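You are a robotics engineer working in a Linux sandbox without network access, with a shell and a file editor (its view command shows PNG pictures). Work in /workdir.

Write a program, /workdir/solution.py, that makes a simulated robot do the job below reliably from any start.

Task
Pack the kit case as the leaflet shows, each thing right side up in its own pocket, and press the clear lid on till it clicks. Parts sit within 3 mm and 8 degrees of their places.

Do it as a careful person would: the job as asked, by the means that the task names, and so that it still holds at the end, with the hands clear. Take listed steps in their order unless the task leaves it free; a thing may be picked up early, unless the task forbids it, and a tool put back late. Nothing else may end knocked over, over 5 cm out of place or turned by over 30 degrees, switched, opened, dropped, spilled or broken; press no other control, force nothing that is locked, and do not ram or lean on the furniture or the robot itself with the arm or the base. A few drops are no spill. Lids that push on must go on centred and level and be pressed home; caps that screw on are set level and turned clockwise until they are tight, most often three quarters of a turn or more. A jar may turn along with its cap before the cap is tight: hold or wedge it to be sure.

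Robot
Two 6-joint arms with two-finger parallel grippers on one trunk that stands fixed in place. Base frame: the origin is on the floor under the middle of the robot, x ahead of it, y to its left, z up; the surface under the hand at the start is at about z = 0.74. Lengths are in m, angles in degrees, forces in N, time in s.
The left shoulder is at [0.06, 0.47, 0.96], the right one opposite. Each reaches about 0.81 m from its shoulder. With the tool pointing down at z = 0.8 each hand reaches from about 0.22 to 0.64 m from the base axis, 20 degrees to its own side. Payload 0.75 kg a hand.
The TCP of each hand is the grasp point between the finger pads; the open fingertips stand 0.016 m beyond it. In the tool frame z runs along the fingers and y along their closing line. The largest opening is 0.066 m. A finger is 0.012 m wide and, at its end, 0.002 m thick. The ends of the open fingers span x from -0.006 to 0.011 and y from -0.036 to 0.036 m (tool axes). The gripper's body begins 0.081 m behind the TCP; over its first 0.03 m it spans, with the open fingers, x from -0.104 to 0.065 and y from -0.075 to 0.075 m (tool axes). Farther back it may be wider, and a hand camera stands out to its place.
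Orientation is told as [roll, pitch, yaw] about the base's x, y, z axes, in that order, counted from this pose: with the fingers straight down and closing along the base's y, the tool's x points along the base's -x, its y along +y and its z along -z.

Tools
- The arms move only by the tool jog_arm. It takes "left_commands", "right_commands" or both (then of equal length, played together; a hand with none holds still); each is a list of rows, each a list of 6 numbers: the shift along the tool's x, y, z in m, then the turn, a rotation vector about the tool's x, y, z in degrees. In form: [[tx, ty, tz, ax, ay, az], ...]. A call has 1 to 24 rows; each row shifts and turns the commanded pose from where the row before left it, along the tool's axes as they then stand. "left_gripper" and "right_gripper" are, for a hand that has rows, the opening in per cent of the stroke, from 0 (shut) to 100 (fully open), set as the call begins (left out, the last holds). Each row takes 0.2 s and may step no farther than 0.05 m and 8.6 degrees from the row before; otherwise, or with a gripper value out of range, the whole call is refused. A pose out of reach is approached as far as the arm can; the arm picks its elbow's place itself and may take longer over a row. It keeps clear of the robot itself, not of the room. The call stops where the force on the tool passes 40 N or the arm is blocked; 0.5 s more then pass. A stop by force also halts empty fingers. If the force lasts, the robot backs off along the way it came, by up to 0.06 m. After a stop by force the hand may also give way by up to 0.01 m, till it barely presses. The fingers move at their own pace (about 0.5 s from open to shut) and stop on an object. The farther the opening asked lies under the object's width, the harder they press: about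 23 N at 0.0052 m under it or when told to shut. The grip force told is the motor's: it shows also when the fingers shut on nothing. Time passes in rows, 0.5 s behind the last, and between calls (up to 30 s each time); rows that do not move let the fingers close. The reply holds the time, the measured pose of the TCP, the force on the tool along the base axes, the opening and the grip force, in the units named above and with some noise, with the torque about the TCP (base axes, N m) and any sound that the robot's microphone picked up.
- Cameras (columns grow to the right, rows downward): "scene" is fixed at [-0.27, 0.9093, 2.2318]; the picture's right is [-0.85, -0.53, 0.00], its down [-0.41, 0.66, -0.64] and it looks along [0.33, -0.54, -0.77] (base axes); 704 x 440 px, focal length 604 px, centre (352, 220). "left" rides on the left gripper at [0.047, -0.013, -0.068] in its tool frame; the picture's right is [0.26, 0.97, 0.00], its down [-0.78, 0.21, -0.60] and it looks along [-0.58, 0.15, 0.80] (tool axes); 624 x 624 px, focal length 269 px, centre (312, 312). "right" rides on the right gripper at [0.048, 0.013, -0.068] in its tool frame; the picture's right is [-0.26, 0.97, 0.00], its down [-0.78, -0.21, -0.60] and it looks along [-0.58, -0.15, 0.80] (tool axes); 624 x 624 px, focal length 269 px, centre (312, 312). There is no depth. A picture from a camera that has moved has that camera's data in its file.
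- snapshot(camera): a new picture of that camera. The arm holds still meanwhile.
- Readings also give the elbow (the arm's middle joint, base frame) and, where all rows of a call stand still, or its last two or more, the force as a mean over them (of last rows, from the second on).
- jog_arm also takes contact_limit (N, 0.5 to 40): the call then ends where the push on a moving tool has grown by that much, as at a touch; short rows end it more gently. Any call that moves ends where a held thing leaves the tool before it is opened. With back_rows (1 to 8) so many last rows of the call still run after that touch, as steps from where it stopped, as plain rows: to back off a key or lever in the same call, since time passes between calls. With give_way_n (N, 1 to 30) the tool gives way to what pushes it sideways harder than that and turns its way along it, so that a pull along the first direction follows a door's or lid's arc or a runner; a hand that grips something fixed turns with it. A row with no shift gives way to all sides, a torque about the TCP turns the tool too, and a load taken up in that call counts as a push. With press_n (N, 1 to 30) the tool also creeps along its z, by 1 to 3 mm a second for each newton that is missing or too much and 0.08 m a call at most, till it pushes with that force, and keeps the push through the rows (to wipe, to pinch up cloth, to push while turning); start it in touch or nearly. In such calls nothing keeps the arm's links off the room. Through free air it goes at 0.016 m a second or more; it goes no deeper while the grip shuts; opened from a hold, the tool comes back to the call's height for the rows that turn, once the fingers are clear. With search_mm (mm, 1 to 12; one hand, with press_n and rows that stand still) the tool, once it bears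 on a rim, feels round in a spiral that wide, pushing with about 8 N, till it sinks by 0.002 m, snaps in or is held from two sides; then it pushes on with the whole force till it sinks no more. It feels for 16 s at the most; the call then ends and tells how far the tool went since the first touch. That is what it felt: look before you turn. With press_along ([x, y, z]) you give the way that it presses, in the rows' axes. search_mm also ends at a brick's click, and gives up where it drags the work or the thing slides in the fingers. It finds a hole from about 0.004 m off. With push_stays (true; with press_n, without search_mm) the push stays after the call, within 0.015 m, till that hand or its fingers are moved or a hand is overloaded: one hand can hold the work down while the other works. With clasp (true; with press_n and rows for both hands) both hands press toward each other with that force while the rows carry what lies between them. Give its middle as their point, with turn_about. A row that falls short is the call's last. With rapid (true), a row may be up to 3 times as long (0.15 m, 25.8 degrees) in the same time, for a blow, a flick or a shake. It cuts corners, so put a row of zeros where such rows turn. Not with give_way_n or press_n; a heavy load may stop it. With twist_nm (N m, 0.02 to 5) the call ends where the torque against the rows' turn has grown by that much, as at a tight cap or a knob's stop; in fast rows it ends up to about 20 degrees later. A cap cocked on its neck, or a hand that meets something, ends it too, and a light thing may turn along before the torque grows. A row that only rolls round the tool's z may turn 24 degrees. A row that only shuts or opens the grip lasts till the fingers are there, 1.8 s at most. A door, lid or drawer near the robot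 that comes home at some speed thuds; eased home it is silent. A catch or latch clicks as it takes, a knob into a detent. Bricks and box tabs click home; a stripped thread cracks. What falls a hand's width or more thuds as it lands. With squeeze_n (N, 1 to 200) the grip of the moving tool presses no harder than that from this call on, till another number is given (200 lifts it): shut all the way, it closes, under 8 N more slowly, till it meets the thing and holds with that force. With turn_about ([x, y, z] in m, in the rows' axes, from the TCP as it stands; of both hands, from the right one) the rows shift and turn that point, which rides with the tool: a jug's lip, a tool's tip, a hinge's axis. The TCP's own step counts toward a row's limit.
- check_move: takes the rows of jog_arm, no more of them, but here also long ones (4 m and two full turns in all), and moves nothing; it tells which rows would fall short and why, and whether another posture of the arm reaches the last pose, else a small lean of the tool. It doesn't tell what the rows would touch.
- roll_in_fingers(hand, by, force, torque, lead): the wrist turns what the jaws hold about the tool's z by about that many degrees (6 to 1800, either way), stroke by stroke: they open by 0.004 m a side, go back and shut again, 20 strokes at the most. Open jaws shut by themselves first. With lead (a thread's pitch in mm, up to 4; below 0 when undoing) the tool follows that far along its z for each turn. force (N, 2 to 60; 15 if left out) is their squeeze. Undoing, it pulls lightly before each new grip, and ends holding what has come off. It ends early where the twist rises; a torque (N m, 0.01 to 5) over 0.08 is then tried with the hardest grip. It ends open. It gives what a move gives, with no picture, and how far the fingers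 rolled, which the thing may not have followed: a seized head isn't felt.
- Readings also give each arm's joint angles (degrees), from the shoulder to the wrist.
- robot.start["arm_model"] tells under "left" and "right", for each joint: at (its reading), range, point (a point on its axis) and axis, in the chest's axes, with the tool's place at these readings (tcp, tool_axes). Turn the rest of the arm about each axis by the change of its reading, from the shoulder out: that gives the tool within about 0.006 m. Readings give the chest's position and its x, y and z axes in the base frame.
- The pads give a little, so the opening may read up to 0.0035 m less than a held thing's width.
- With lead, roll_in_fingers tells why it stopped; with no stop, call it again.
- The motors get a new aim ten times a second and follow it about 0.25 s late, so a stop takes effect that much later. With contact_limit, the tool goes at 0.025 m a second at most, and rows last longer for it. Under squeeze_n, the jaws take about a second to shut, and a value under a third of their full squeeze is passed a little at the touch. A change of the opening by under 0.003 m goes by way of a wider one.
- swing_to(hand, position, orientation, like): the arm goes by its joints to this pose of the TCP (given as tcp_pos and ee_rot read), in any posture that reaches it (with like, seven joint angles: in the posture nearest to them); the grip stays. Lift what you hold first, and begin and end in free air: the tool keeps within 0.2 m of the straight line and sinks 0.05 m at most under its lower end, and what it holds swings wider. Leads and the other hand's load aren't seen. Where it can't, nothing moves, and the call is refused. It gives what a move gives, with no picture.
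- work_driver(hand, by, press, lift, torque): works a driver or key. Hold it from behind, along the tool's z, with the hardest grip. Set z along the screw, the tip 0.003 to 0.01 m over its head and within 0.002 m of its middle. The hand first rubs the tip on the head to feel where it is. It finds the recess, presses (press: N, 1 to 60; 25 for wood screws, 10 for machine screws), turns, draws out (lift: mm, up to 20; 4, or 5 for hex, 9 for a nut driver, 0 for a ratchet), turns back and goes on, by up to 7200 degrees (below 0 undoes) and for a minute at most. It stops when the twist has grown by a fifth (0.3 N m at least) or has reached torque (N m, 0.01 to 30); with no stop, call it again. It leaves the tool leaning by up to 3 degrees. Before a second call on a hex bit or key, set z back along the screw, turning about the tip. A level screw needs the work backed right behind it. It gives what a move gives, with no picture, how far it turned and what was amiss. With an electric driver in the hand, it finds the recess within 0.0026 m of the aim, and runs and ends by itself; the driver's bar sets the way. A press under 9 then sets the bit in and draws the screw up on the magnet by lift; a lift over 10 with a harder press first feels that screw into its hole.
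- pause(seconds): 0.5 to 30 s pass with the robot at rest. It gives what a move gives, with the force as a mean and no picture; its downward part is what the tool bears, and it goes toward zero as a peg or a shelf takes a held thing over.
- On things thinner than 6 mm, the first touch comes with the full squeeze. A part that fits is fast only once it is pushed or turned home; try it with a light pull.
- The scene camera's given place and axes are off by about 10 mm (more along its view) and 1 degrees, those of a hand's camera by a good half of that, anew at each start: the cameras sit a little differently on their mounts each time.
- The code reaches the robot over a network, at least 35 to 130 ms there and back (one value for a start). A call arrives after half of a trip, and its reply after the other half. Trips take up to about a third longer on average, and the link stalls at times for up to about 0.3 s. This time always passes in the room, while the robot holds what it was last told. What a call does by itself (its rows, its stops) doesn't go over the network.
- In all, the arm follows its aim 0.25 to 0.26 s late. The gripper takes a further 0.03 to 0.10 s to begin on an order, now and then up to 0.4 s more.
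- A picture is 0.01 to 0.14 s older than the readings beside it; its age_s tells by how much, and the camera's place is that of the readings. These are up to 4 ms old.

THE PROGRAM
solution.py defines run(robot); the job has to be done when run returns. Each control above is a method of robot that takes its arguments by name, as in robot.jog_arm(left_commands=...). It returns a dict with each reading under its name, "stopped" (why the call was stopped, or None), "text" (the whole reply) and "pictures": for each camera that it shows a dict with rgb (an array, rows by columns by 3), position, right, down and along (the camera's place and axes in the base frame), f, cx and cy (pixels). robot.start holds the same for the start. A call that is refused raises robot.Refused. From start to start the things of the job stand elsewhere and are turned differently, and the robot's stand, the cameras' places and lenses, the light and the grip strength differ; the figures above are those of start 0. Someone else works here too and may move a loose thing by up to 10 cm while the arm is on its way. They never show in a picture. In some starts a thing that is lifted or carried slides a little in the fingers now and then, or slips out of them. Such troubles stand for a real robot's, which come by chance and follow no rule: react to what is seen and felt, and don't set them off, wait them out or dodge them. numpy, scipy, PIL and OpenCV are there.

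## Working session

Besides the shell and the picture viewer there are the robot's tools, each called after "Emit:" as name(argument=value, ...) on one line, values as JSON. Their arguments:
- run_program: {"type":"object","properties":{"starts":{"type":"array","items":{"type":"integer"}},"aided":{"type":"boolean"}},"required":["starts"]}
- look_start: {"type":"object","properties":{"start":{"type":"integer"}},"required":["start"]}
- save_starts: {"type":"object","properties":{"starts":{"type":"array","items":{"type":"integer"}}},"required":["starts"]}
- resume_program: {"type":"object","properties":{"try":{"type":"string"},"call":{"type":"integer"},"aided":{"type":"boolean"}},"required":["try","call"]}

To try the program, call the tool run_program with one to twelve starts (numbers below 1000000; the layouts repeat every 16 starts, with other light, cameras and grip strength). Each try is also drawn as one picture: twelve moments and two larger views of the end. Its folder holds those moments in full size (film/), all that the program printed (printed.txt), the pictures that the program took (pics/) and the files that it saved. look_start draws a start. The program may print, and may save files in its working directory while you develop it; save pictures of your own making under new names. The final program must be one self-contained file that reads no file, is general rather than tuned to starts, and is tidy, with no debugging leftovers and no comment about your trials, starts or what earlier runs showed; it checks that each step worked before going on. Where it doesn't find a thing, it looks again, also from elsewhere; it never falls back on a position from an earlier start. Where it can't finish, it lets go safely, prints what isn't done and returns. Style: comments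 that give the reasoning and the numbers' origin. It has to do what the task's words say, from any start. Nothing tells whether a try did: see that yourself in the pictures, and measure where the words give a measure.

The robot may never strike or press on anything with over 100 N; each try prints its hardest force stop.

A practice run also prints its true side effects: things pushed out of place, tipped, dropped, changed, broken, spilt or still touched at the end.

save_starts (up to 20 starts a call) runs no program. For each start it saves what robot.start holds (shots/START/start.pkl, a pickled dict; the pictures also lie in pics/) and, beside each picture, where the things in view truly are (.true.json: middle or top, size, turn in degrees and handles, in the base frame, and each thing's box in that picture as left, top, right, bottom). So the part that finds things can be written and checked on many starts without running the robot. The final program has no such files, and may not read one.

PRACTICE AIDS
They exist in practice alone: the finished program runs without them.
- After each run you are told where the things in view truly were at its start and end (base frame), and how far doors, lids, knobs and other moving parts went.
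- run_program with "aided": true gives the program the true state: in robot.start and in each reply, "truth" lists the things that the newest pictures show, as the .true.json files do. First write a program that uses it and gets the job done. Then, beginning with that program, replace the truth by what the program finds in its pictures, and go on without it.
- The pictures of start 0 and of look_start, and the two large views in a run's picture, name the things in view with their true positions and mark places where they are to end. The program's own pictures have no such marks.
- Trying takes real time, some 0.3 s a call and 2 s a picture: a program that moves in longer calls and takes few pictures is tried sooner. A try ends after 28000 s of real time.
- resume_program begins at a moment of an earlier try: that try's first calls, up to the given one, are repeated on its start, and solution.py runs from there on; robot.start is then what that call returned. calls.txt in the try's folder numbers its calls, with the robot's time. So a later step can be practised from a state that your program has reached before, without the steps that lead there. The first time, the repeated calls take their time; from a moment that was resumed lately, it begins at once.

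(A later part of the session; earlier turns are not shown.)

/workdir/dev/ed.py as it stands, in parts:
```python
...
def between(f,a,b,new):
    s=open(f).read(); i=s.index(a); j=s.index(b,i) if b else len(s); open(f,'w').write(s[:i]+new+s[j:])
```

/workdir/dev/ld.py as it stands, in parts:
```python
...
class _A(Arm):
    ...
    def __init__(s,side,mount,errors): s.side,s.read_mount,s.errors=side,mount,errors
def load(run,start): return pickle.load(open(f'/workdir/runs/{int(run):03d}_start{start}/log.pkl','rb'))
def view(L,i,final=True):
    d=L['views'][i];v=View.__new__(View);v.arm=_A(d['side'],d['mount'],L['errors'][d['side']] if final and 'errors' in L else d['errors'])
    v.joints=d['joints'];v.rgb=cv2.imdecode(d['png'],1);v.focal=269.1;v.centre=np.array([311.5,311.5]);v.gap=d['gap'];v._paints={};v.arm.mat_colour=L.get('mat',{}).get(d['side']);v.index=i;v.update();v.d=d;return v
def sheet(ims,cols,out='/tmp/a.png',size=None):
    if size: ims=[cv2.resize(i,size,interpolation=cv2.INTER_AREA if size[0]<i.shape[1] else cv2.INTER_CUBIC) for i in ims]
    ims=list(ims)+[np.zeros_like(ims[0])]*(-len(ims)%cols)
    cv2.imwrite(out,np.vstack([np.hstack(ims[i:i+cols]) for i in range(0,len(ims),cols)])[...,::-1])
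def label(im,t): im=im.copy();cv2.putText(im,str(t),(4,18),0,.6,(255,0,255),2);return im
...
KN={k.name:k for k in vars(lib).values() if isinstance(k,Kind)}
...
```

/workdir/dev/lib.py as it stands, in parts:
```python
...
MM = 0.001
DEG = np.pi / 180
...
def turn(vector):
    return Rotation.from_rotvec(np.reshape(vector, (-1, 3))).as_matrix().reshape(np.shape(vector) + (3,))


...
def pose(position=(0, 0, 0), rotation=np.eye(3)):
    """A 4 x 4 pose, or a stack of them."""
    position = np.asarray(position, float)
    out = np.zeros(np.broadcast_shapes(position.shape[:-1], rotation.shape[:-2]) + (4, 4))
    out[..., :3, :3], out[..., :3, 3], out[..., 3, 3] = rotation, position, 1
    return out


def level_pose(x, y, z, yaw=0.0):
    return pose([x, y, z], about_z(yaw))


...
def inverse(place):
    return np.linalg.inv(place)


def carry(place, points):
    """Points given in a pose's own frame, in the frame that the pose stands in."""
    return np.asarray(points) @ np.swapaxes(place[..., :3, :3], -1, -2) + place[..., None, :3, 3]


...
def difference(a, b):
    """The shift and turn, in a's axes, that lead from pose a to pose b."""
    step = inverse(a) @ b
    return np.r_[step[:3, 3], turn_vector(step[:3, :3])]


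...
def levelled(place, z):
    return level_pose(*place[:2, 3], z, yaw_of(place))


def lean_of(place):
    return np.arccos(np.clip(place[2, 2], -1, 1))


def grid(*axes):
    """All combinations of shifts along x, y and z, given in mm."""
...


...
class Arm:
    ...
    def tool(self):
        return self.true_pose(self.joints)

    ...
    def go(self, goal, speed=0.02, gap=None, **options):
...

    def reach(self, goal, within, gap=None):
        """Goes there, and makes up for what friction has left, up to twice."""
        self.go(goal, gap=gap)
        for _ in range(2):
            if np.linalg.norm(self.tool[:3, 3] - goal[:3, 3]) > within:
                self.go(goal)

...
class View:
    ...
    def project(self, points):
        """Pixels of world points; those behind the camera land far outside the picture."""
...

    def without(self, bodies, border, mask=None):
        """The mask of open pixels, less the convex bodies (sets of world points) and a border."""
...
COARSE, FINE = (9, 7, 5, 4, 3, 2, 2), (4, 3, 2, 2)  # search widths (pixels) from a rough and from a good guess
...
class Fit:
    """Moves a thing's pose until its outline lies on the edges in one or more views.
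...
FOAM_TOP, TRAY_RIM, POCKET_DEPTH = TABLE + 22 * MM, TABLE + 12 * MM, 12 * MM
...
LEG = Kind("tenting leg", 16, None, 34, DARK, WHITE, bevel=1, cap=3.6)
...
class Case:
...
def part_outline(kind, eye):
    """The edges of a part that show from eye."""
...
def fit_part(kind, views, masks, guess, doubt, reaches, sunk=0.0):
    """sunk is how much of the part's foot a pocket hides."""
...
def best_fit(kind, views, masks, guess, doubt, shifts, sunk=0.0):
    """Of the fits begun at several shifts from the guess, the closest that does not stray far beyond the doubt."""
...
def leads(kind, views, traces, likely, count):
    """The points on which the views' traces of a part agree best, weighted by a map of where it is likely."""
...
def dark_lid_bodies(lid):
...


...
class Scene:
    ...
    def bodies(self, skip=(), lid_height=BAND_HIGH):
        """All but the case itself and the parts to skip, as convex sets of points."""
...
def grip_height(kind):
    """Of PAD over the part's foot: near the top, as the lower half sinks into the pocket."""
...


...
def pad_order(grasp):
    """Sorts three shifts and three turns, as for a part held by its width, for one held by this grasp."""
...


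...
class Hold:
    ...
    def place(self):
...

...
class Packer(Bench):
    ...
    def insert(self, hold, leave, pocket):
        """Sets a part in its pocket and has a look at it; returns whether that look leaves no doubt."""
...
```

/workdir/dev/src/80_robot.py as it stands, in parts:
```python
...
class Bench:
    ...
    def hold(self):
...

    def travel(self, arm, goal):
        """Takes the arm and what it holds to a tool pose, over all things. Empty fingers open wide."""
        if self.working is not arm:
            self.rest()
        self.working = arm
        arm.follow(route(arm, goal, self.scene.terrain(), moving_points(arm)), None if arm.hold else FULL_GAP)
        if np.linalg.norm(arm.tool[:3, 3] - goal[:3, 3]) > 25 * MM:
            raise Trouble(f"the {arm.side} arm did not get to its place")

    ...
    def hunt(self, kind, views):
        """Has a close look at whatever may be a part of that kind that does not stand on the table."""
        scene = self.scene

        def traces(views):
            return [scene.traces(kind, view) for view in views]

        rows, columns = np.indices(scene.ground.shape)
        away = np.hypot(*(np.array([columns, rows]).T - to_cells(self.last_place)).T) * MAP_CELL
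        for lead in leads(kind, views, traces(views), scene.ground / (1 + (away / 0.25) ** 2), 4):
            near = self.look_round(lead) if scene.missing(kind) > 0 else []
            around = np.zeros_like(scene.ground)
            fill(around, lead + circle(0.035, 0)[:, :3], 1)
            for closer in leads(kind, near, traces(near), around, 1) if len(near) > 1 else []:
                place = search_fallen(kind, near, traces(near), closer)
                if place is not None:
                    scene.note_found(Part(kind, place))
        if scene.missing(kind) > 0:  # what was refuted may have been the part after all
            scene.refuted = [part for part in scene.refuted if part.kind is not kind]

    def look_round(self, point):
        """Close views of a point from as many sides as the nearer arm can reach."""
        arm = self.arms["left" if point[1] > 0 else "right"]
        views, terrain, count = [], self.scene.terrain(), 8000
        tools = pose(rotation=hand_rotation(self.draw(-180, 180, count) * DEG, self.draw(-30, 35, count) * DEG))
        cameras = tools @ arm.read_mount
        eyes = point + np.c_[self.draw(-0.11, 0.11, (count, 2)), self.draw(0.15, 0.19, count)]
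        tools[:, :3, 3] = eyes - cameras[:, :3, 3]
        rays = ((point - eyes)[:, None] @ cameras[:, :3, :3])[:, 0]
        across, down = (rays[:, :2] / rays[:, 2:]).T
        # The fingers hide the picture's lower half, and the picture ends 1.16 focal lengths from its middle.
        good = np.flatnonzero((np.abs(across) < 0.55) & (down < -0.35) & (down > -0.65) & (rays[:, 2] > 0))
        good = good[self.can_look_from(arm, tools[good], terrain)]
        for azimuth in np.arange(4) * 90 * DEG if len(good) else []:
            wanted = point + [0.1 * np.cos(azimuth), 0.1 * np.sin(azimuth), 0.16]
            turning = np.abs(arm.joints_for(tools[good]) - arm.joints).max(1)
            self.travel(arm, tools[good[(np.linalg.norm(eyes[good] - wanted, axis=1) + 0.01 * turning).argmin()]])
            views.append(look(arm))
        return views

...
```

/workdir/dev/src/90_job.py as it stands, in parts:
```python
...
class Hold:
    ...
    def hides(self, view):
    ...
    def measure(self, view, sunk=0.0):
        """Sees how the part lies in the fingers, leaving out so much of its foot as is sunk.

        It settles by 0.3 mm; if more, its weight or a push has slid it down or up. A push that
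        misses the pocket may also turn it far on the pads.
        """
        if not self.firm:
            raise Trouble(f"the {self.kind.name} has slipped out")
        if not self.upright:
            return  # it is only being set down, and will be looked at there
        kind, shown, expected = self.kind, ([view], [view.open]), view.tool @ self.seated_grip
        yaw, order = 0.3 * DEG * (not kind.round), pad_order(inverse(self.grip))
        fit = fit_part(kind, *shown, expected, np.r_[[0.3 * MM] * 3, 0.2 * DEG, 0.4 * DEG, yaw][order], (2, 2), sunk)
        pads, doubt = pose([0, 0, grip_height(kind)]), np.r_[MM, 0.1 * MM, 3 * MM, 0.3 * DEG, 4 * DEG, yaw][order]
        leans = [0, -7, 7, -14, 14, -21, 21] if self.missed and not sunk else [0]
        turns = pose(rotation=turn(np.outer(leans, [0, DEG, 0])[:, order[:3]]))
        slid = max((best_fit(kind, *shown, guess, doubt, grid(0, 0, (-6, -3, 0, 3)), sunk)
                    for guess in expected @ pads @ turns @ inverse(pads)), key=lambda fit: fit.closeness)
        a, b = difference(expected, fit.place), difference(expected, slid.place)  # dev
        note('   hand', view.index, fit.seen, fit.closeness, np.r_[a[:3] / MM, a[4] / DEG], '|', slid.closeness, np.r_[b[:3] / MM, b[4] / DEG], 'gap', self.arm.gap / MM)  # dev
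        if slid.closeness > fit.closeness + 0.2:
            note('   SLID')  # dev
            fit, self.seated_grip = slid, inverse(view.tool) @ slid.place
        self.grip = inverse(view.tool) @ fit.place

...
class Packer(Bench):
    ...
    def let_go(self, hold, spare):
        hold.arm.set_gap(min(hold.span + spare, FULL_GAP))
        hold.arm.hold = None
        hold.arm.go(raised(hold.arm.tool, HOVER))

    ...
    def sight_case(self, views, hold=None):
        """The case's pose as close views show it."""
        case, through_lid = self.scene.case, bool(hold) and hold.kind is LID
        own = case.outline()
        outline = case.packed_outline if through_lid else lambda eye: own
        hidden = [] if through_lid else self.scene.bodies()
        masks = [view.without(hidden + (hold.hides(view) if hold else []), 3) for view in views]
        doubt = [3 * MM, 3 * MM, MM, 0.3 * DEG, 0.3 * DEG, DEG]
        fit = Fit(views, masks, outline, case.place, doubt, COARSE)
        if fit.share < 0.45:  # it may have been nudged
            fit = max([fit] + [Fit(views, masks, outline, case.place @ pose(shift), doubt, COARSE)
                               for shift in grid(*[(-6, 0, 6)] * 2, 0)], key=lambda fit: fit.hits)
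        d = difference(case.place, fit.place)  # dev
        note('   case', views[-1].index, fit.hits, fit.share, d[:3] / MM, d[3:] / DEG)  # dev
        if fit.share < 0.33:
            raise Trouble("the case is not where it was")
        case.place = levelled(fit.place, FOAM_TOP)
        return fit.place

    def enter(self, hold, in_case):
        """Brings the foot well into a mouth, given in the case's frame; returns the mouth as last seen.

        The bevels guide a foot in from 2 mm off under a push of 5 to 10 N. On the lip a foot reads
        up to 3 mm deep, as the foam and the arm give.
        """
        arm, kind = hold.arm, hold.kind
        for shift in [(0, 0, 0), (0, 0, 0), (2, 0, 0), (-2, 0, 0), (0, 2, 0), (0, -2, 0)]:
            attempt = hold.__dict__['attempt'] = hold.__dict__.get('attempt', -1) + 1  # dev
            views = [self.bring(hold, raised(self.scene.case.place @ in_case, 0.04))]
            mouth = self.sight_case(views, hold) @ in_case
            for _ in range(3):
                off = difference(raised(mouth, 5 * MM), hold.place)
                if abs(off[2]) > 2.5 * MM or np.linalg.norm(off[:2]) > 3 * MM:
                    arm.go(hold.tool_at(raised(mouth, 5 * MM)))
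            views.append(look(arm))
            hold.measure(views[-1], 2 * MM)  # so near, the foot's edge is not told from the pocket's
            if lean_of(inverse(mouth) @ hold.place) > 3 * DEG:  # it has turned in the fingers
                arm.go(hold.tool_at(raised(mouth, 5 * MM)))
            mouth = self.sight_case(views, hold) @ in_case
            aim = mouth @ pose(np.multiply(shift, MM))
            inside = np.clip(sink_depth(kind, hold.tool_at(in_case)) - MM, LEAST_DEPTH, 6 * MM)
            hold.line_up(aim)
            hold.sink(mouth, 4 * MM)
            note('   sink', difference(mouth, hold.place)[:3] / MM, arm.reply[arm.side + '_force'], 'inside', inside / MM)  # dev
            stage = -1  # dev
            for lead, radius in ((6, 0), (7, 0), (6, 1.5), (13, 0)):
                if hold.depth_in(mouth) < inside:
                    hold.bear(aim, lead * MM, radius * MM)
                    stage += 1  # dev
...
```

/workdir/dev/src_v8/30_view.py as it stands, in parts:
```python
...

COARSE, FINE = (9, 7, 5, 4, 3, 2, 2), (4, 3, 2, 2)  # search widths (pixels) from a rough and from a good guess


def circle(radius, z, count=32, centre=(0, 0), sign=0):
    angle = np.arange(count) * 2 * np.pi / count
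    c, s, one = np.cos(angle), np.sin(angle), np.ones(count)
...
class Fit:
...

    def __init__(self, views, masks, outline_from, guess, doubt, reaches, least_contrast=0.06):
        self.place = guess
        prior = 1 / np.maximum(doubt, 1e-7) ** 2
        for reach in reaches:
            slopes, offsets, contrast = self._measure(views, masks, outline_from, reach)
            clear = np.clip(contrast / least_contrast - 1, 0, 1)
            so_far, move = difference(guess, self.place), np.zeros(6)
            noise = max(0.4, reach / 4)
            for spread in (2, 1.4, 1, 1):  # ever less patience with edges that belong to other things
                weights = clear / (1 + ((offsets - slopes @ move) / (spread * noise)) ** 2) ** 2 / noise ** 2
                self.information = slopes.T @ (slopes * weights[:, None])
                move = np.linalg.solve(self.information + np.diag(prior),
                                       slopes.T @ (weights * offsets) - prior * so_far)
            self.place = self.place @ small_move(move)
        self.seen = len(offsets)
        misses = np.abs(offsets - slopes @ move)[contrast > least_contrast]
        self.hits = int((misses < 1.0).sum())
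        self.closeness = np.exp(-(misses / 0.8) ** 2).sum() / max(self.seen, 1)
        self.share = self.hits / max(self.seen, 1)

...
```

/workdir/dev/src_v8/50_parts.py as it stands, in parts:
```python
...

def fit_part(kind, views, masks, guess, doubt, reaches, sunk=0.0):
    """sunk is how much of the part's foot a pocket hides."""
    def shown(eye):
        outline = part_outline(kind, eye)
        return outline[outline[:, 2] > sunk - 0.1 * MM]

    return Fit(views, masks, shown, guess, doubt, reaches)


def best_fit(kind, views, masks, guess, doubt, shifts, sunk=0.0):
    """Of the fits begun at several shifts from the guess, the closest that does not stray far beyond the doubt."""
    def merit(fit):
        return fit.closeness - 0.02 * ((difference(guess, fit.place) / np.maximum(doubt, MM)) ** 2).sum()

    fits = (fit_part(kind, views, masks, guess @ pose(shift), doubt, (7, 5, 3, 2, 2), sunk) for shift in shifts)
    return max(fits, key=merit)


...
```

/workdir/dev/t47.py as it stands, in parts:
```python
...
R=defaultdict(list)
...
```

View /tmp/a.png

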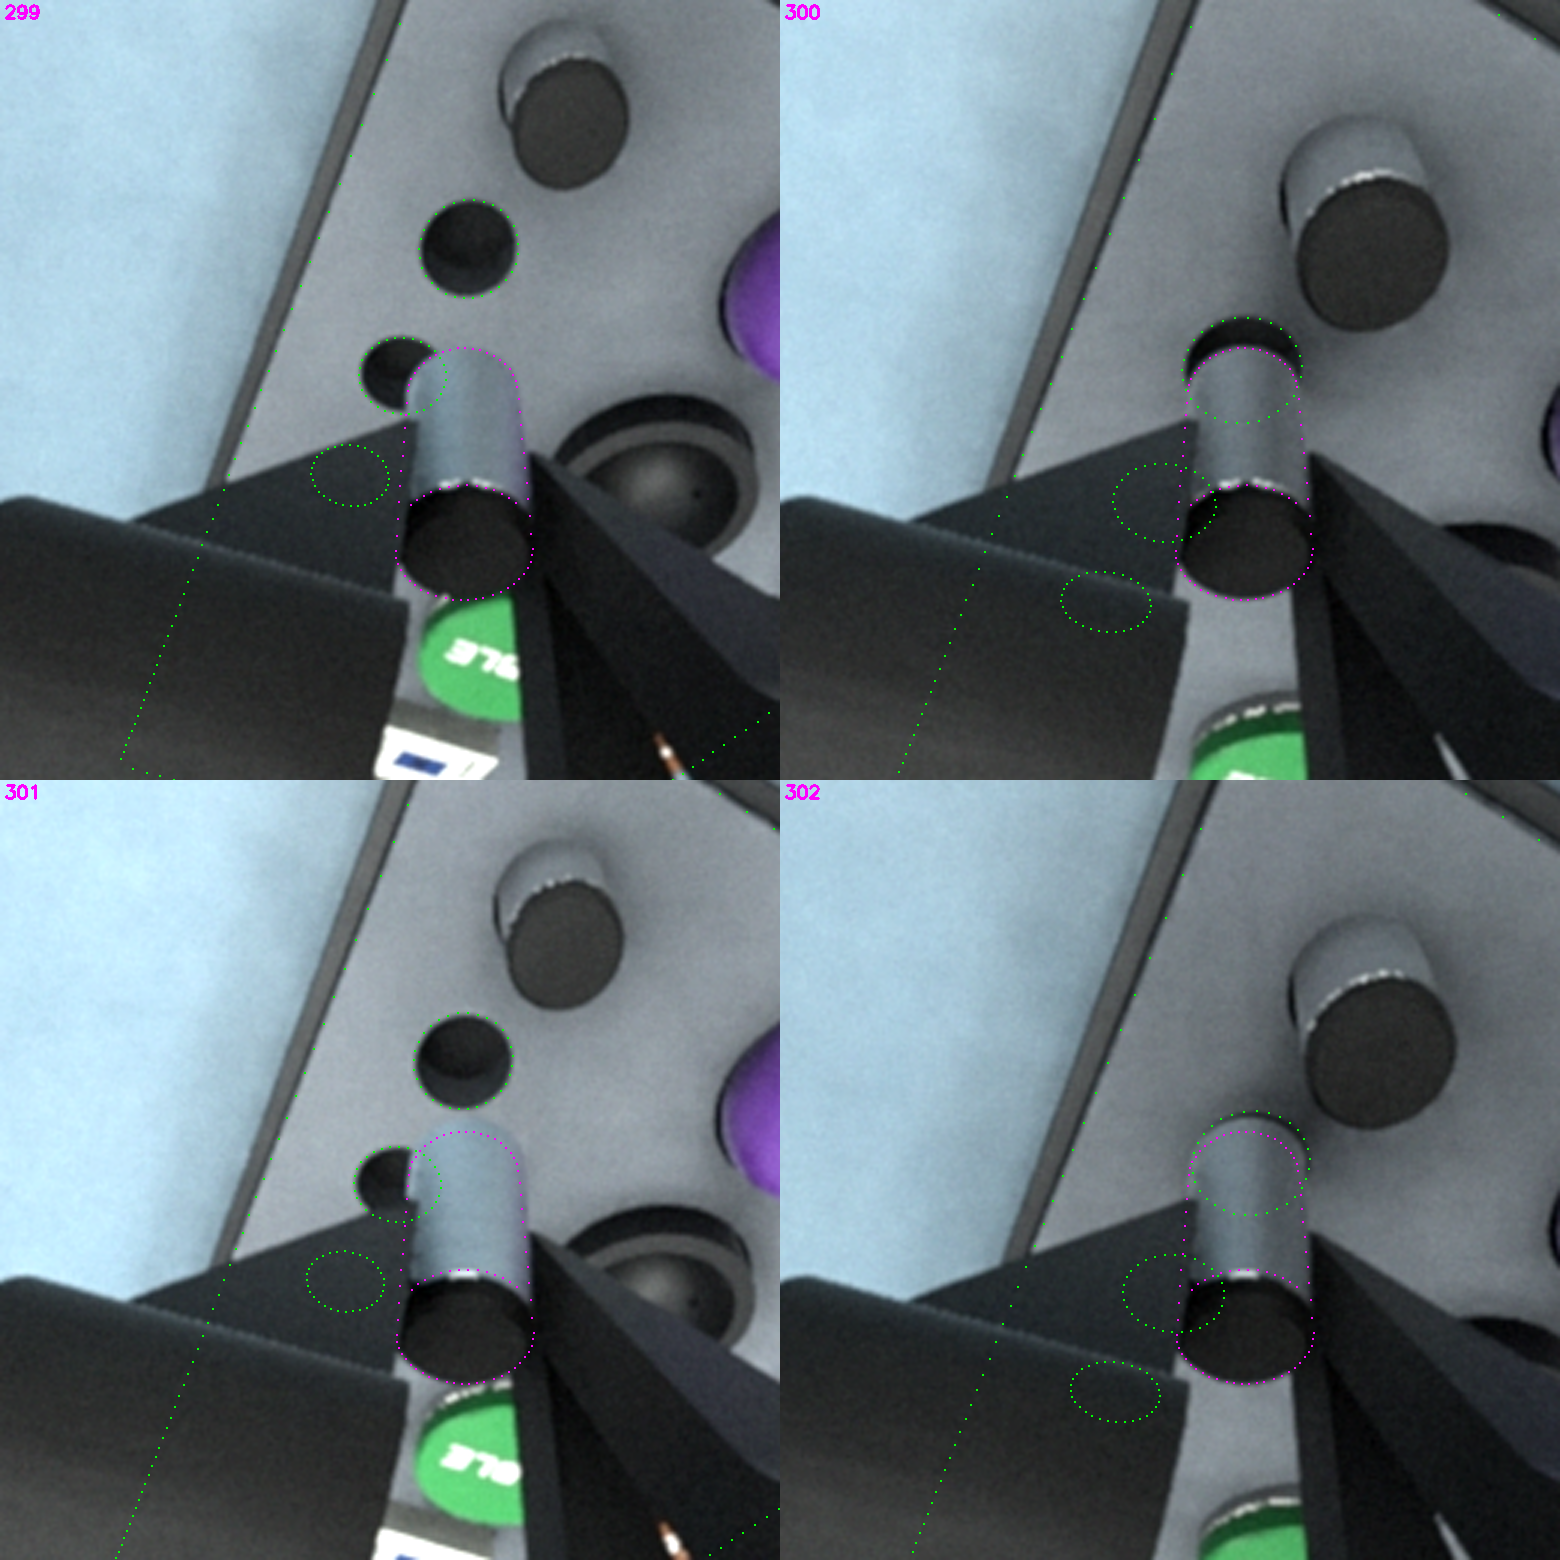

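```bash
cd /workdir && cat > dev/t78.py <<'E'
import glob,re,sys,numpy as np
rows=[]
for f in sorted(glob.glob('/workdir/runs/0[2-4]*/notes.txt')):
    if int(f.split('/')[-2][:3])<27: continue
    T=open(f).read().split('\n')
    for i,l in enumerate(T):
        if l.startswith('   deep') and 'ATTEMPT' in T[i-1]:
            a=T[i-1].split();d0=float(a[-1]);v=list(map(float,re.findall(r'\[(.*?)\]',l)[0].split()));dp=float(l.split()[-1])
            chk=[x for x in T[i:i+8] if x.startswith('   check')];c=float(chk[0].split()[3]) if chk else -1
            b=[x for x in T[i-4:i] if x.startswith(('   bear','   sink'))][-1];bv=list(map(float,re.findall(r'\[(.*?)\]',b)[0].split()));fz=float(re.findall(r'\[(.*?)\]',b)[1].split(',')[2])
            rows.append((' '.join(a[1:-3]),int(a[-3]),int(a[-2]),-bv[2],fz,d0,-v[2],dp,c,f.split('/')[-2]))
print(len(rows))
tried=[r for r in rows if r[5]<r[7]-2]
print('deepened',len(tried),'gain pct',np.percentile([r[6]-r[5] for r in tried],[0,2,5,10,25,50]),'short',np.percentile([r[7]-r[6] for r in tried],[50,75,90,95,98,100]))
for r in sorted(rows,key=lambda r:r[6]-r[7])[:22]: print(r)
print('bad checks');[print(r) for r in rows if r[8]<.55]
E
python dev/t78.py
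```

```text
526
deepened 146 gain pct [-3.14   -0.901  -0.36    0.225   1.6625  2.77  ] short [0.52  1.6   2.795 3.6   4.36  6.9  ]
('tenting leg', 0, 1, 7.1, 5.1, 6.65, 4.1, 11.0, 0.93, '037_start1010')
('blue switch box', 0, 0, 6.1, 4.6, 5.74, 2.6, 7.88, 0.94, '038_start1005')
('tenting leg', 1, 0, 6.2, 7.7, 5.97, 6.1, 11.0, 0.24, '046_start2010')
('tenting leg', 0, 0, 9.4, 6.3, 2.86, 6.7, 11.0, 0.98, '037_start1010')
('ball seat', 0, 0, 7.3, 4.3, 6.17, 4.9, 9.03, 0.94, '035_start1010')
('red switch box', 0, 0, 7.0, 3.9, 5.55, 5.5, 9.4, 0.99, '033_start96')
('blue switch box', 0, 0, 8.1, 3.4, 7.68, 7.3, 11.0, 0.61, '028_start66')
('tenting leg', 0, 0, 8.3, 3.1, 8.19, 7.4, 11.0, 0.91, '028_start66')
('tenting leg', 0, 0, 8.2, 4.5, 7.62, 7.4, 11.0, 0.95, '028_start68')
('brown switch box', 0, 0, 6.7, 4.1, 6.7, 6.4, 9.94, 0.93, '030_start76')
('cable tin', 0, -1, 6.1, -2.8, 3.44, 5.6, 9.1, 0.96, '028_start68')
('tenting leg', 0, 1, 6.5, 3.3, 6.73, 7.5, 11.0, 0.93, '033_start96')
('ball', 0, 0, 10.7, 5.9, 6.06, 5.2, 8.35, 0.81, '029_start71')
('red switch box', 0, 0, 6.1, 5.6, 6.03, 5.3, 8.42, 1.0, '028_start75')
('tenting leg', 0, 2, 8.3, 4.1, 8.13, 8.2, 11.0, 0.92, '028_start67')
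('ball', 0, 0, 7.4, 5.5, 4.35, 4.7, 7.49, 1.0, '037_start1010')
('knob', 0, 0, 6.4, 5.7, 4.82, 4.4, 7.17, 0.84, '028_start64')
('tenting leg', 0, 0, 6.3, 2.1, 6.41, 8.3, 11.0, 0.9, '037_start1010')
('lube pot', 0, 0, 7.8, 2.6, 5.7, 7.6, 10.29, 0.98, '033_start100')
('tenting leg', 0, 2, 7.7, 2.5, 7.65, 8.4, 11.0, 0.89, '030_start77')
('tenting leg', 1, 2, 7.5, 3.9, 6.56, 8.4, 11.0, 0.85, '046_start2010')
('controller pack', 0, 0, 7.6, 3.6, 7.66, 8.4, 10.94, 0.92, '035_start1010')
bad checks
('knob', 0, 0, 7.9, 4.0, 8.34, 8.3, 8.84, 0.13, '027_start61')
('controller pack', 0, 0, 7.7, 6.0, 7.77, 7.8, 6.99, 0.26, '028_start68')
('controller pack', 0, 0, 8.8, 5.3, 9.15, 9.2, 7.94, 0.39, '029_start74')
('ball', 0, 0, 7.1, 4.6, 7.42, 7.4, 7.56, 0.42, '030_start78')
('tenting leg', 0, 1, 7.9, 3.4, 6.86, 8.5, 11.0, 0.09, '033_start103')
('controller pack', 1, 0, 5.6, 11.7, 5.7, 5.7, 6.55, 0.54, '033_start96')
('blue switch box', 0, 1, 7.7, 5.3, 7.31, 7.3, 6.63, -1, '046_start2003')
('tenting leg', 1, 0, 6.2, 7.7, 5.97, 6.1, 11.0, 0.24, '046_start2010')
('tenting leg', 0, 0, 10.3, 14.0, 10.75, 10.7, 11.0, 0.35, '046_start2010')
```

```bash
cd /workdir && cat > dev/t79.py <<'E'
import sys;sys.path.insert(0,'/workdir/dev')
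from ld import *
L=load(46,2010);ims=[]
def setc(c): Fit.__init__.__defaults__=(c,)
kind=LEG
for i in (131,133,299,301,303,305,307,315,317):
    v=view(L,i);grip=L['views'][i]['state']['hold'][1];expected=v.tool@grip;shown=([v],[v.open]);order=pad_order(inverse(grip));row=[]
    for c in (.06,.04,.025):
        setc(c)
        fit=fit_part(kind,*shown,expected,np.r_[[0.3*MM]*3,0.2*DEG,0.4*DEG,0][order],(2,2))
        pads,doubt=pose([0,0,grip_height(kind)]),np.r_[MM,0.1*MM,3*MM,0.3*DEG,4*DEG,0][order]
        turns=pose(rotation=turn(np.outer([0,-7,7,-14,14,-21,21],[0,DEG,0])[:,order[:3]]))
        slid=max((best_fit(kind,*shown,g,doubt,grid(0,0,(-6,-3,0,3))) for g in expected@pads@turns@inverse(pads)),key=lambda f:f.closeness)
        b=difference(expected,slid.place);row.append('%.2f|%.2f %s'%(fit.closeness,slid.closeness,np.r_[b[:3]/MM,b[4]/DEG].round(1)))
    print(i,*row)
    im=cv2.resize(np.clip(v.rgb[215:335,275:395]*2.,0,255).astype(np.uint8),(480,480),interpolation=cv2.INTER_CUBIC)
    for P,col in((expected,(0,255,0)),(slid.place,(255,0,255))):
      for p in (v.project(carry(P,part_outline(LEG,(inverse(P)@v.camera)[:3,3])[:,:3]))-[275,215]+.5)*4-.5:
        x,y=p.round().astype(int)
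        if 0<=x<480 and 0<=y<480: im[y:y+2,x:x+2]=col
    ims.append(label(im,i))
sheet(ims,3)
E
python dev/t79.py
```

```text
131 0.23|0.29 [ 3.3  0.  -2.  -3.4] 0.29|0.30 [-3.4 -0.  -0.4  5.8] 0.38|0.36 [-0.1 -0.  -0.5  0.8]
133 0.03|0.37 [-3.   0.  -2.4 11.7] 0.04|0.43 [-3.1 -0.  -2.1 11.5] 0.11|0.56 [-3.   0.  -2.4 11.7]
299 0.65|0.63 [ 0.5 -0.  -1.4  1.6] 0.74|0.71 [-0.  -0.1 -0.2  0.8] 0.77|0.74 [ 0.3 -0.  -0.8  1.1]
301 0.23|0.31 [-5.5 -0.   2.7  8.5] 0.23|0.44 [-2.2 -0.   0.9  5.5] 0.26|0.63 [-2.3 -0.   0.7  5.8]
303 0.24|0.33 [ 0.2 -0.  -2.1  5. ] 0.24|0.40 [-2.9  0.   0.2  6.9] 0.31|0.58 [-2.7 -0.  -0.   7.1]
305 0.18|0.33 [-3.1  0.   0.1  7.5] 0.18|0.49 [-3.2  0.   0.2  7.5] 0.31|0.58 [-3.4 -0.1  0.3  7.8]
307 0.43|0.67 [-0.8 -0.  -0.1  2.9] 0.55|0.72 [-0.9 -0.1  0.1  2.8] 0.57|0.75 [-0.9 -0.1 -0.   2.9]
315 0.57|0.61 [-0.2 -0.1 -0.2  1.1] 0.64|0.63 [-0.2 -0.1 -0.5  1.4] 0.65|0.65 [-0.2 -0.1 -0.4  1.4]
317 0.22|0.49 [-2.5 -0.   0.6  6.8] 0.25|0.56 [-2.8 -0.1  0.8  7.3] 0.30|0.60 [-2.6 -0.1  0.6  7.2]
```

View /tmp/a.png

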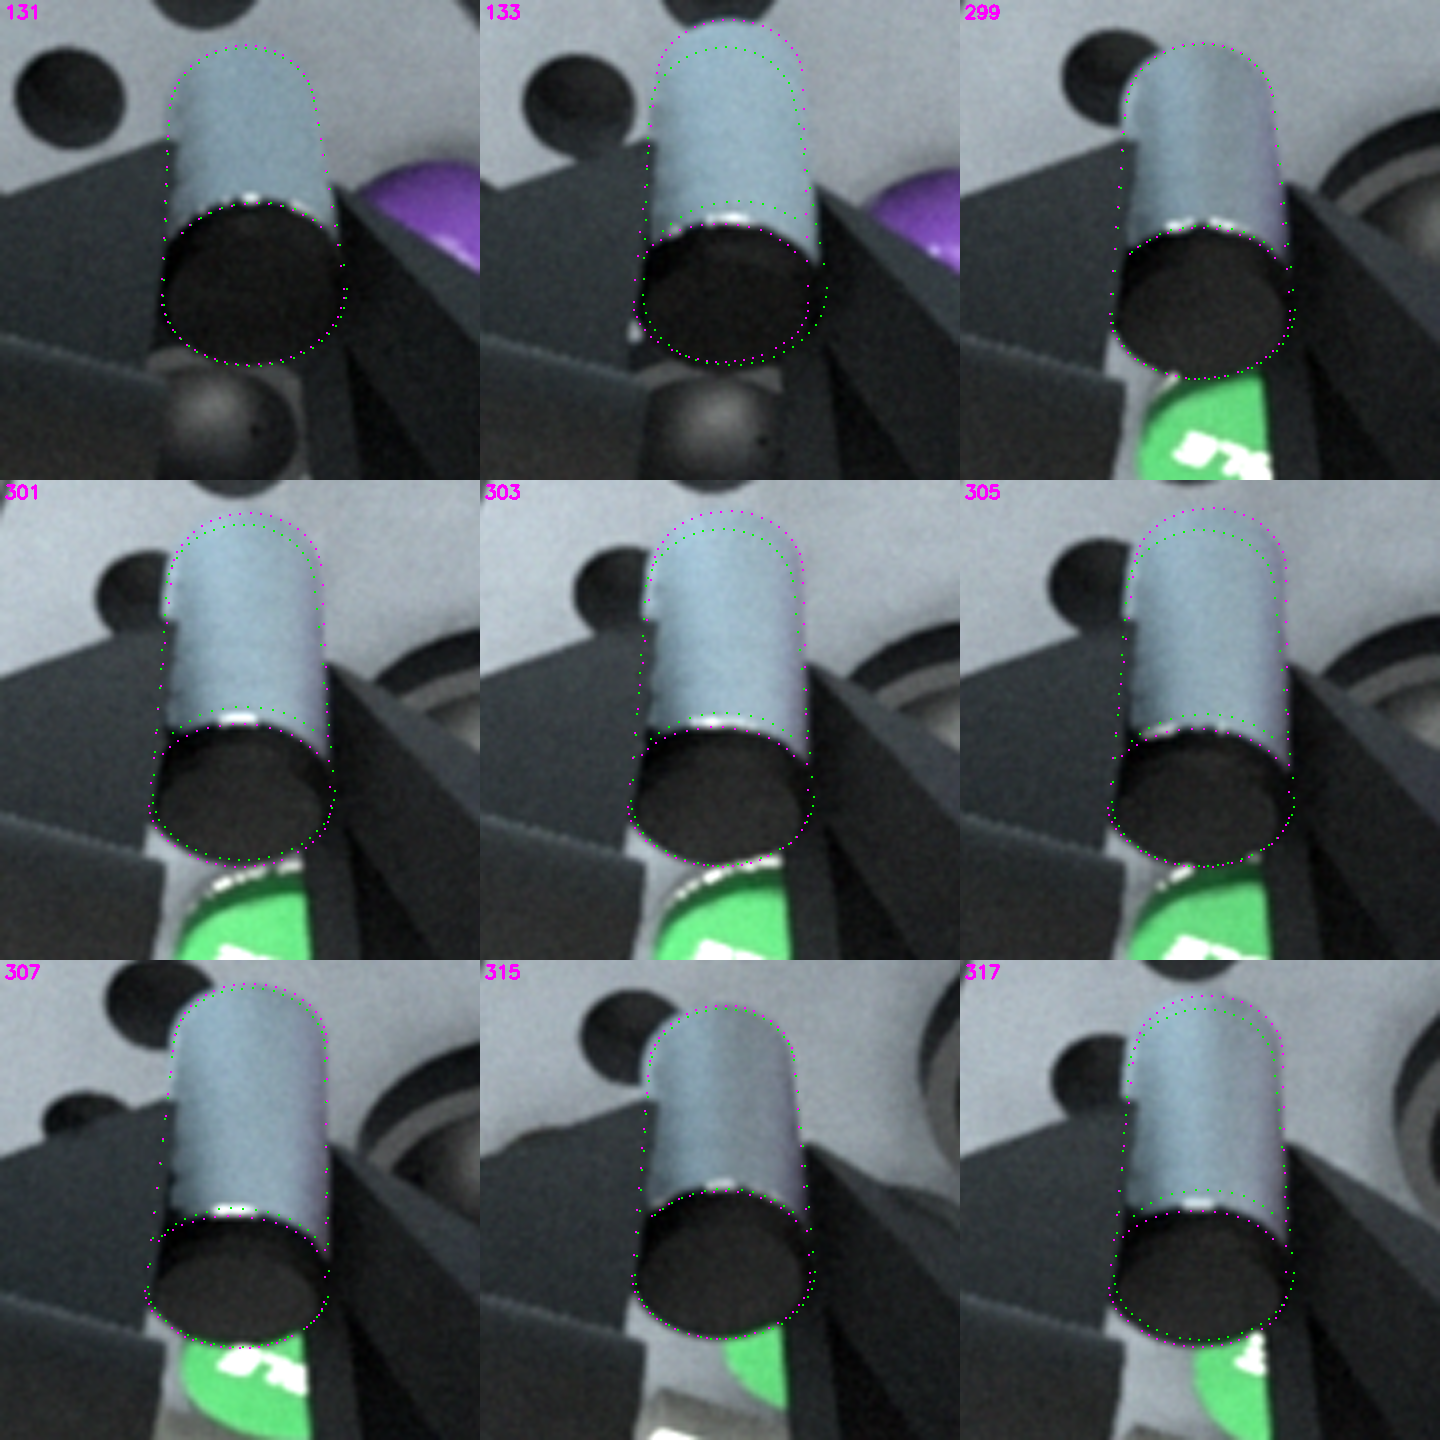

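```bash
cd /workdir && cat > dev/t80.py <<'E'
import sys;sys.path.insert(0,'/workdir/dev')
from ld import *
def setc(c): Fit.__init__.__defaults__=(c,)
CS=(.06,.025);R={}
for f in sorted(glob.glob('/workdir/runs/03[3-8]*/log.pkl')+glob.glob('/workdir/runs/04[56]*/log.pkl')):
    L=pickle.load(open(f,'rb'));W=L['views'];Y={}
    for i,d in enumerate(W[:-1]):
        st=W[i+1]['state']
        if d['tag']=='take' and d['gap']<.06 and W[i+1]['tag']=='bring' and 'hold' in st:
            kind=KN[st['hold'][0]];grip=st['hold'][1]
            if lean_of(view(L,i).tool@grip)>5*DEG: continue
            v=view(L,i);order=pad_order(inverse(grip));c0=carry(grip,[[0,0,grip_height(kind)]])[0]
            g=pose([0,-c0[1],0])@grip
            doubt=np.r_[MM,MM,0.3*MM,0.5*DEG,0.3*DEG,DEG*(not kind.round)]
            v2=view(L,i+1);row=[]
            for c in CS:
                setc(c);fit=best_fit(kind,[v],[v.open],v.tool@g,doubt[order],grid((-2,0,2),0,0)[:,order[:3]])
                G=inverse(v.tool)@fit.place;p=carry(G,[[0,0,grip_height(kind)]])[0]
                e=v2.tool@G;a=fit_part(kind,[v2],[v2.open],e,np.r_[[0.3*MM]*3,0.2*DEG,0.4*DEG,.3*DEG*(not kind.round)][order],(2,2))
                b=best_fit(kind,[v2],[v2.open],e,np.r_[MM,0.1*MM,3*MM,0.3*DEG,4*DEG,.3*DEG*(not kind.round)][order],grid(0,0,(-6,-3,0,3)))
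                row+=[p[1]/MM,(p[0]-c0[0])/MM,fit.closeness,b.closeness-a.closeness]
            Y.setdefault(d['side'],[]).append((kind.name,row))
    for side,r in Y.items():
        oth=[x[1] for x in r if x[0] not in('tenting leg','lid')]
        if len(oth)>2:
            m=np.median(oth,0)
            for k,row in r: R.setdefault(k,[]).append(np.array(row)-[m[0],0,0,0,m[4],0,0,0])
for k,r in R.items():
    r=np.array(r);print('%-18s'%k,len(r),' | '.join('y sd %.2f max %.2f  x %.2f/%.2f close %.2f/%.2f gain max %.2f'%(r[:,j].std(),np.abs(r[:,j]).max(),r[:,j+1].std(),np.abs(r[:,j+1]).max(),r[:,j+2].min(),np.median(r[:,j+2]),r[:,j+3].max()) for j in(0,4)))
E
python dev/t80.py
```

```text
red switch box     12 y sd 0.03 max 0.08  x 0.02/0.05 close 0.90/0.96 gain max 0.08 | y sd 0.04 max 0.12  x 0.02/0.05 close 0.91/0.96 gain max 0.08
brown switch box   11 y sd 0.04 max 0.14  x 0.01/0.03 close 0.90/0.96 gain max 0.39 | y sd 0.04 max 0.13  x 0.02/0.04 close 0.91/0.96 gain max 0.38
blue switch box    11 y sd 0.34 max 0.99  x 0.06/0.20 close 0.76/0.86 gain max 0.52 | y sd 0.34 max 1.00  x 0.06/0.21 close 0.76/0.87 gain max 0.51
controller pack    25 y sd 0.17 max 0.57  x 0.06/0.24 close 0.52/0.72 gain max 0.18 | y sd 0.17 max 0.57  x 0.07/0.24 close 0.56/0.75 gain max 0.47
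lube pot           17 y sd 0.09 max 0.23  x 0.03/0.07 close 0.68/0.81 gain max 0.04 | y sd 0.08 max 0.17  x 0.03/0.07 close 0.76/0.86 gain max 0.05
screw vial         16 y sd 0.13 max 0.33  x 0.05/0.12 close 0.41/0.78 gain max 0.64 | y sd 0.14 max 0.33  x 0.07/0.16 close 0.42/0.84 gain max 0.62
knob               33 y sd 0.05 max 0.11  x 0.06/0.17 close 0.72/0.90 gain max 0.02 | y sd 0.05 max 0.11  x 0.05/0.16 close 0.71/0.92 gain max 0.01
tenting leg        63 y sd 0.14 max 0.55  x 0.07/0.20 close 0.36/0.72 gain max 0.22 | y sd 0.12 max 0.48  x 0.10/0.38 close 0.48/0.83 gain max 0.28
lid                13 y sd 0.04 max 0.30  x 0.02/0.04 close 0.79/0.88 gain max 0.69 | y sd 0.05 max 0.33  x 0.02/0.07 close 0.80/0.90 gain max 0.61
cable tin          15 y sd 0.11 max 0.26  x 0.04/0.16 close 0.67/0.81 gain max 0.58 | y sd 0.11 max 0.27  x 0.06/0.25 close 0.75/0.85 gain max 0.57
ball seat          17 y sd 0.09 max 0.18  x 0.08/0.23 close 0.78/0.81 gain max 0.04 | y sd 0.09 max 0.18  x 0.08/0.22 close 0.78/0.83 gain max 0.15
ball               16 y sd 0.21 max 0.73  x 0.08/0.29 close 0.50/0.85 gain max 0.28 | y sd 0.19 max 0.63  x 0.09/0.34 close 0.57/0.85 gain max 0.19
```

```bash
cd /workdir && cat > dev/t81.py <<'E'
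import sys;sys.path.insert(0,'/workdir/dev')
from ld import *
for f in sorted(glob.glob('/workdir/runs/03[3-8]*/log.pkl')+glob.glob('/workdir/runs/04[56]*/log.pkl')):
    L=pickle.load(open(f,'rb'));W=L['views']
    I=[i for i,d in enumerate(W[:-1]) if d['tag']=='bring' and d['state'].get('hold',[0])[0]=='lid' and W[i+1]['tag']=='enter']
    for i in I[:1]:
        st=W[i]['state'];case=Case();case.place=st['case'];grip=W[i+1]['state']['hold'][1]
        for p in case.pockets:p.filled=True
        V=[view(L,i),view(L,i+1)];M=[v.without(dark_lid_bodies(v.tool@grip),3) for v in V];doubt=[3*MM,3*MM,MM,.3*DEG,.3*DEG,DEG];row=[]
        for c in(.06,.04,.025):
            one=Fit(V[:1],M[:1],case.packed_outline,case.place,doubt,COARSE,c);two=Fit(V,M,case.packed_outline,levelled(one.place,FOAM_TOP),doubt,COARSE,c)
            null=max(Fit(V,M,case.packed_outline,case.place@level_pose(x,y,0,a),doubt,COARSE,c).share for x,y,a in((.028,0,0),(0,.03,0),(.085,0,0),(-.02,-.02,0),(.015,.015,.1)))
            row.append('%.2f %.2f null %.2f %s'%(one.share,two.share,null,(difference(case.place,two.place)[[0,1,2,5]]*[1e3,1e3,1e3,57]).round(1)))
        print(f.split('/')[-2],' | '.join(row))
E
python dev/t81.py
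```

```text
033_start100 0.52 0.51 null 0.29 [-0.2  0.7  0.9  0.2] | 0.56 0.63 null 0.41 [-0.2  0.3 -0.2  0.1] | 0.59 0.66 null 0.44 [-0.2  0.3 -0.2  0. ]
033_start103 0.52 0.47 null 0.32 [-0.2  0.2  0.4  0.1] | 0.59 0.57 null 0.42 [-0.1  0.3  0.4  0. ] | 0.67 0.64 null 0.48 [-0.   0.2  0.4 -0.1]
033_start96 0.56 0.52 null 0.23 [ 0.6 -0.4  0.2 -0.3] | 0.59 0.60 null 0.35 [ 0.6 -0.3  0.4 -0.4] | 0.64 0.62 null 0.41 [ 0.5 -0.3  0.7 -0.4]
033_start99 0.40 0.35 null 0.22 [ 0.4 -1.1 -2.1  0.1] | 0.53 0.56 null 0.33 [ 0.1 -0.1  0.3 -0.1] | 0.59 0.62 null 0.38 [ 0.1 -0.   0.4 -0.1]
035_start1010 0.50 0.46 null 0.26 [ 0.6 -0.1  0.7 -0.6] | 0.56 0.49 null 0.32 [ 0.5 -0.2  0.6 -0.5] | 0.63 0.53 null 0.35 [ 0.6 -0.3 -0.2 -0.5]
037_start1005 0.63 0.52 null 0.26 [-0.  -0.6  0.6  0.2] | 0.66 0.58 null 0.33 [-0.  -0.5  0.3  0.1] | 0.66 0.61 null 0.36 [ 0.  -0.5  0.2  0.1]
037_start1010 0.45 0.50 null 0.26 [ 0.5  0.5  0.2 -0.4] | 0.53 0.55 null 0.34 [ 0.5  0.5  0.2 -0.4] | 0.58 0.60 null 0.39 [ 0.5  0.5  0.3 -0.4]
038_start1005 0.56 0.54 null 0.24 [ 0.1  0.  -0.3  0.5] | 0.63 0.64 null 0.37 [ 0.1  0.  -0.1  0.5] | 0.65 0.65 null 0.40 [0.1 0.1 0.  0.5]
038_start1010 0.47 0.43 null 0.27 [-0.3 -0.6  0.1  0.4] | 0.49 0.44 null 0.33 [-0.3 -0.6  0.2  0.4] | 0.46 0.45 null 0.37 [-0.3 -0.6  0.2  0.4]
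045_start2011 0.51 0.48 null 0.30 [ 2.1  0.5  1.3 -0. ] | 0.54 0.51 null 0.32 [2.2 0.5 1.2 0. ] | 0.57 0.56 null 0.37 [2.2 0.4 0.7 0. ]
046_start2003 0.38 0.40 null 0.19 [ 0.3 -1.7 -0.9 -0.2] | 0.56 0.49 null 0.32 [ 0.1 -1.6 -0.8 -0.2] | 0.63 0.56 null 0.38 [ 0.  -1.5 -0.8 -0.1]
046_start2010 0.55 0.51 null 0.21 [ 1.   0.5  0.2 -0.2] | 0.62 0.58 null 0.30 [ 0.9  0.5  0.2 -0.2] | 0.66 0.61 null 0.41 [ 0.9  0.5  0.3 -0.2]
```

```bash
cd /workdir && grep -B12 -A14 "OUT AGAIN" runs/046_start2003/notes.txt | cut -c1-140; python - <<'E'
import sys;sys.path.insert(0,'/workdir/dev');from ed import *
sub('30_view.py','''COARSE, FINE = (9, 7, 5, 4, 3, 2, 2), (4, 3, 2, 2)  # search widths (pixels) from a rough and from a good guess
''','''COARSE, FINE = (9, 7, 5, 4, 3, 2, 2), (4, 3, 2, 2)  # search widths (pixels) from a rough and from a good guess
# The least contrast that counts as an edge: in general, under the lamps' glare on the lid, and on
# a leg's polished shaft, which mirrors what is round it. The pictures' grain makes about 0.01.
PLAIN, GLARED, MIRRORED = 0.06, 0.04, 0.025
''')
sub('30_view.py','least_contrast=0.06)','least_contrast=PLAIN)')
sub('50_parts.py','''reaches, sunk=0.0):
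    """sunk''','''reaches, sunk=0.0, contrast=PLAIN):
    """sunk''')
sub('50_parts.py','return Fit(views, masks, shown, guess, doubt, reaches)','return Fit(views, masks, shown, guess, doubt, reaches, contrast)')
sub('50_parts.py','shifts, sunk=0.0):','shifts, sunk=0.0, contrast=PLAIN):')
sub('50_parts.py','''    fits = (fit_part(kind, views, masks, guess @ pose(shift), doubt, (7, 5, 3, 2, 2), sunk) for shift in shifts)
    return max(fits, key=merit)''','''    return max((fit_part(kind, views, masks, guess @ pose(shift), doubt, (7, 5, 3, 2, 2), sunk, contrast)
                for shift in shifts), key=merit)''')
sub('90_job.py','''        fit = fit_part(kind, *shown, expected, np.r_[[0.3 * MM] * 3, 0.2 * DEG, 0.4 * DEG, yaw][order], (2, 2), sunk)
''','''        contrast = MIRRORED if kind is LEG and self.missed else PLAIN
        doubt = np.r_[[0.3 * MM] * 3, 0.2 * DEG, 0.4 * DEG, yaw][order]
        fit = fit_part(kind, *shown, expected, doubt, (2, 2), sunk, contrast)
''')
sub('90_job.py','grid(0, 0, (-6, -3, 0, 3)), sunk)','grid(0, 0, (-6, -3, 0, 3)), sunk, contrast)')
between('90_job.py','''        own = case.outline()
''','''        d = difference(case.place, fit.place)  # dev''','''        own, hidden = case.outline(), [] if through_lid else self.scene.bodies()
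        outline, contrast = (case.packed_outline, GLARED) if through_lid else (lambda eye: own, PLAIN)
        masks = [view.without(hidden + (hold.hides(view) if hold else []), 3) for view in views]
        doubt = [3 * MM, 3 * MM, MM, 0.3 * DEG, 0.3 * DEG, DEG]
        fit = Fit(views, masks, outline, case.place, doubt, COARSE, contrast)
        if fit.share < 0.45:  # it may have been nudged
            fit = max([fit] + [Fit(views, masks, outline, case.place @ pose(shift), doubt, COARSE, contrast)
                               for shift in grid(*[(-6, 0, 6)] * 2, 0)], key=lambda fit: fit.hits)
''')
sub('90_job.py','''        up to 3 mm deep, as the foam and the arm give.
''','''        up to 3 mm deep, as the foam and the arm give; a leg, which also turns on the pads, up to 6.
''')
sub('90_job.py','LEAST_DEPTH, 6 * MM)','LEAST_DEPTH, (7.5 if kind is LEG else 6) * MM)')
sub('90_job.py','''        hold.arm.hold = None
        hold.arm.go(''','''        hold.arm.hold, self.last_place = None, hold.arm.tool[:2, 3]
        hold.arm.go(''')
sub('80_robot.py','''def travel(self, arm, goal):''','''def travel(self, arm, goal, within=25 * MM):''')
sub('80_robot.py','''goal[:3, 3]) > 25 * MM:''','''goal[:3, 3]) > within:''')
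sub('80_robot.py','''            self.travel(arm, tools[good[(np.linalg.norm(eyes[good] - wanted, axis=1) + 0.01 * turning).argmin()]])
''','''            best = good[(np.linalg.norm(eyes[good] - wanted, axis=1) + 0.01 * turning).argmin()]
            self.travel(arm, tools[best], np.inf)  # a picture from short of the place serves as well
''')
sub('80_robot.py','''        """Has a close look at whatever may be a part of that kind that does not stand on the table."""''','''        """For a part that does not stand on the table, looks closely where the hand last was, then at all like it."""''')
sub('80_robot.py','''        for lead in leads(kind, views, traces(views), scene.ground / (1 + (away / 0.25) ** 2), 4):
''','''        likely = scene.ground / (1 + (away / 0.25) ** 2)
        for lead in [np.r_[self.last_place, FOAM_TOP]] + leads(kind, views, traces(views), likely, 4):
''')
E
grep -n "last_place" dev/src/*.py
```

```text
   line [-0.4 -3.1 0.1] 3.38
   line [-0.7 -0.4 0.3] 2.96
   line [-0.3 0.4 0.1] 5.72
   sink [-0.9 -0.5 -1.4] [6.3, 6.8, -1.4] inside 5.60
   bear 0 [0.2 0.7 -3.5] [-8.2, -9.7, 4.9]
   bear 1 [-0.4 -0.2 -7.7] [-6.2, -5.6, 5.3]
   hand 58 47 0.64 [0.1 0.1 0.2 0.2] | 0.66 [0.0 0.1 0.2 0.7] gap 18.70
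   ATTEMPT blue switch box 0 1 7.31
   deep [-0.1 0.1 -7.3] 6.63
   eased 1.68 [-1.3 -1.3 -1.2]
   RESUNK [-1.5 -1.3 -2.7] 5.63
   RESUNK [-2.4 -1.8 -1.5] 5.63
   OUT AGAIN [-2.4 -1.8 -1.5]
   hand 59 60 0.59 [-0.0 0.0 0.0 0.0] | 0.81 [-1.2 0.4 2.3 -0.3] gap 18.70
   SLID
   case 59 112 0.94 [0.4 0.0 1.2] [0.2 -0.5 0.0]
   hand 60 46 0.96 [0.1 0.2 0.2 -0.0] | 0.96 [0.1 0.1 0.2 -0.1] gap 18.70
   case 60 150 0.75 [-0.1 0.0 2.2] [0.4 -0.4 0.2]
   line [0.3 -1.1 -0.0] 6.29
   line [0.6 1.0 -0.0] 6.77
   line [-0.3 -0.8 0.1] 7.37
   sink [-0.9 0.5 -2.7] [5.6, 4.1, -0.5] inside 4.50
   bear 0 [-0.9 0.1 -6.3] [-8.2, -7.1, 4.1]
   hand 61 44 0.90 [0.1 0.2 0.2 -0.1] | 0.91 [0.1 0.1 0.2 0.3] gap 18.70
   ATTEMPT blue switch box 1 0 6.96
   deep [-1.2 -0.2 -7.0] 4.27
   spare 14.00
dev/src/80_robot.py:59:        self.last_place = np.array([0.45, 0])          # where a part was last reached for or held
dev/src/80_robot.py:161:        lead = np.r_[self.last_place + self.draw(-0.02, 0.02, 2), TABLE + 0.085]
dev/src/80_robot.py:174:        away = np.hypot(*(np.array([columns, rows]).T - to_cells(self.last_place)).T) * MAP_CELL
dev/src/80_robot.py:176:        for lead in [np.r_[self.last_place, FOAM_TOP]] + leads(kind, views, traces(views), likely, 4):
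dev/src/90_job.py:144:        arm, kind, self.last_place = move.arm, part.kind, part.place[:2, 3]
dev/src/90_job.py:181:        hold.arm.hold, self.last_place = None, hold.arm.tool[:2, 3]
dev/src/90_job.py:354:                self.last_place = arm.tool[:2, 3]
```

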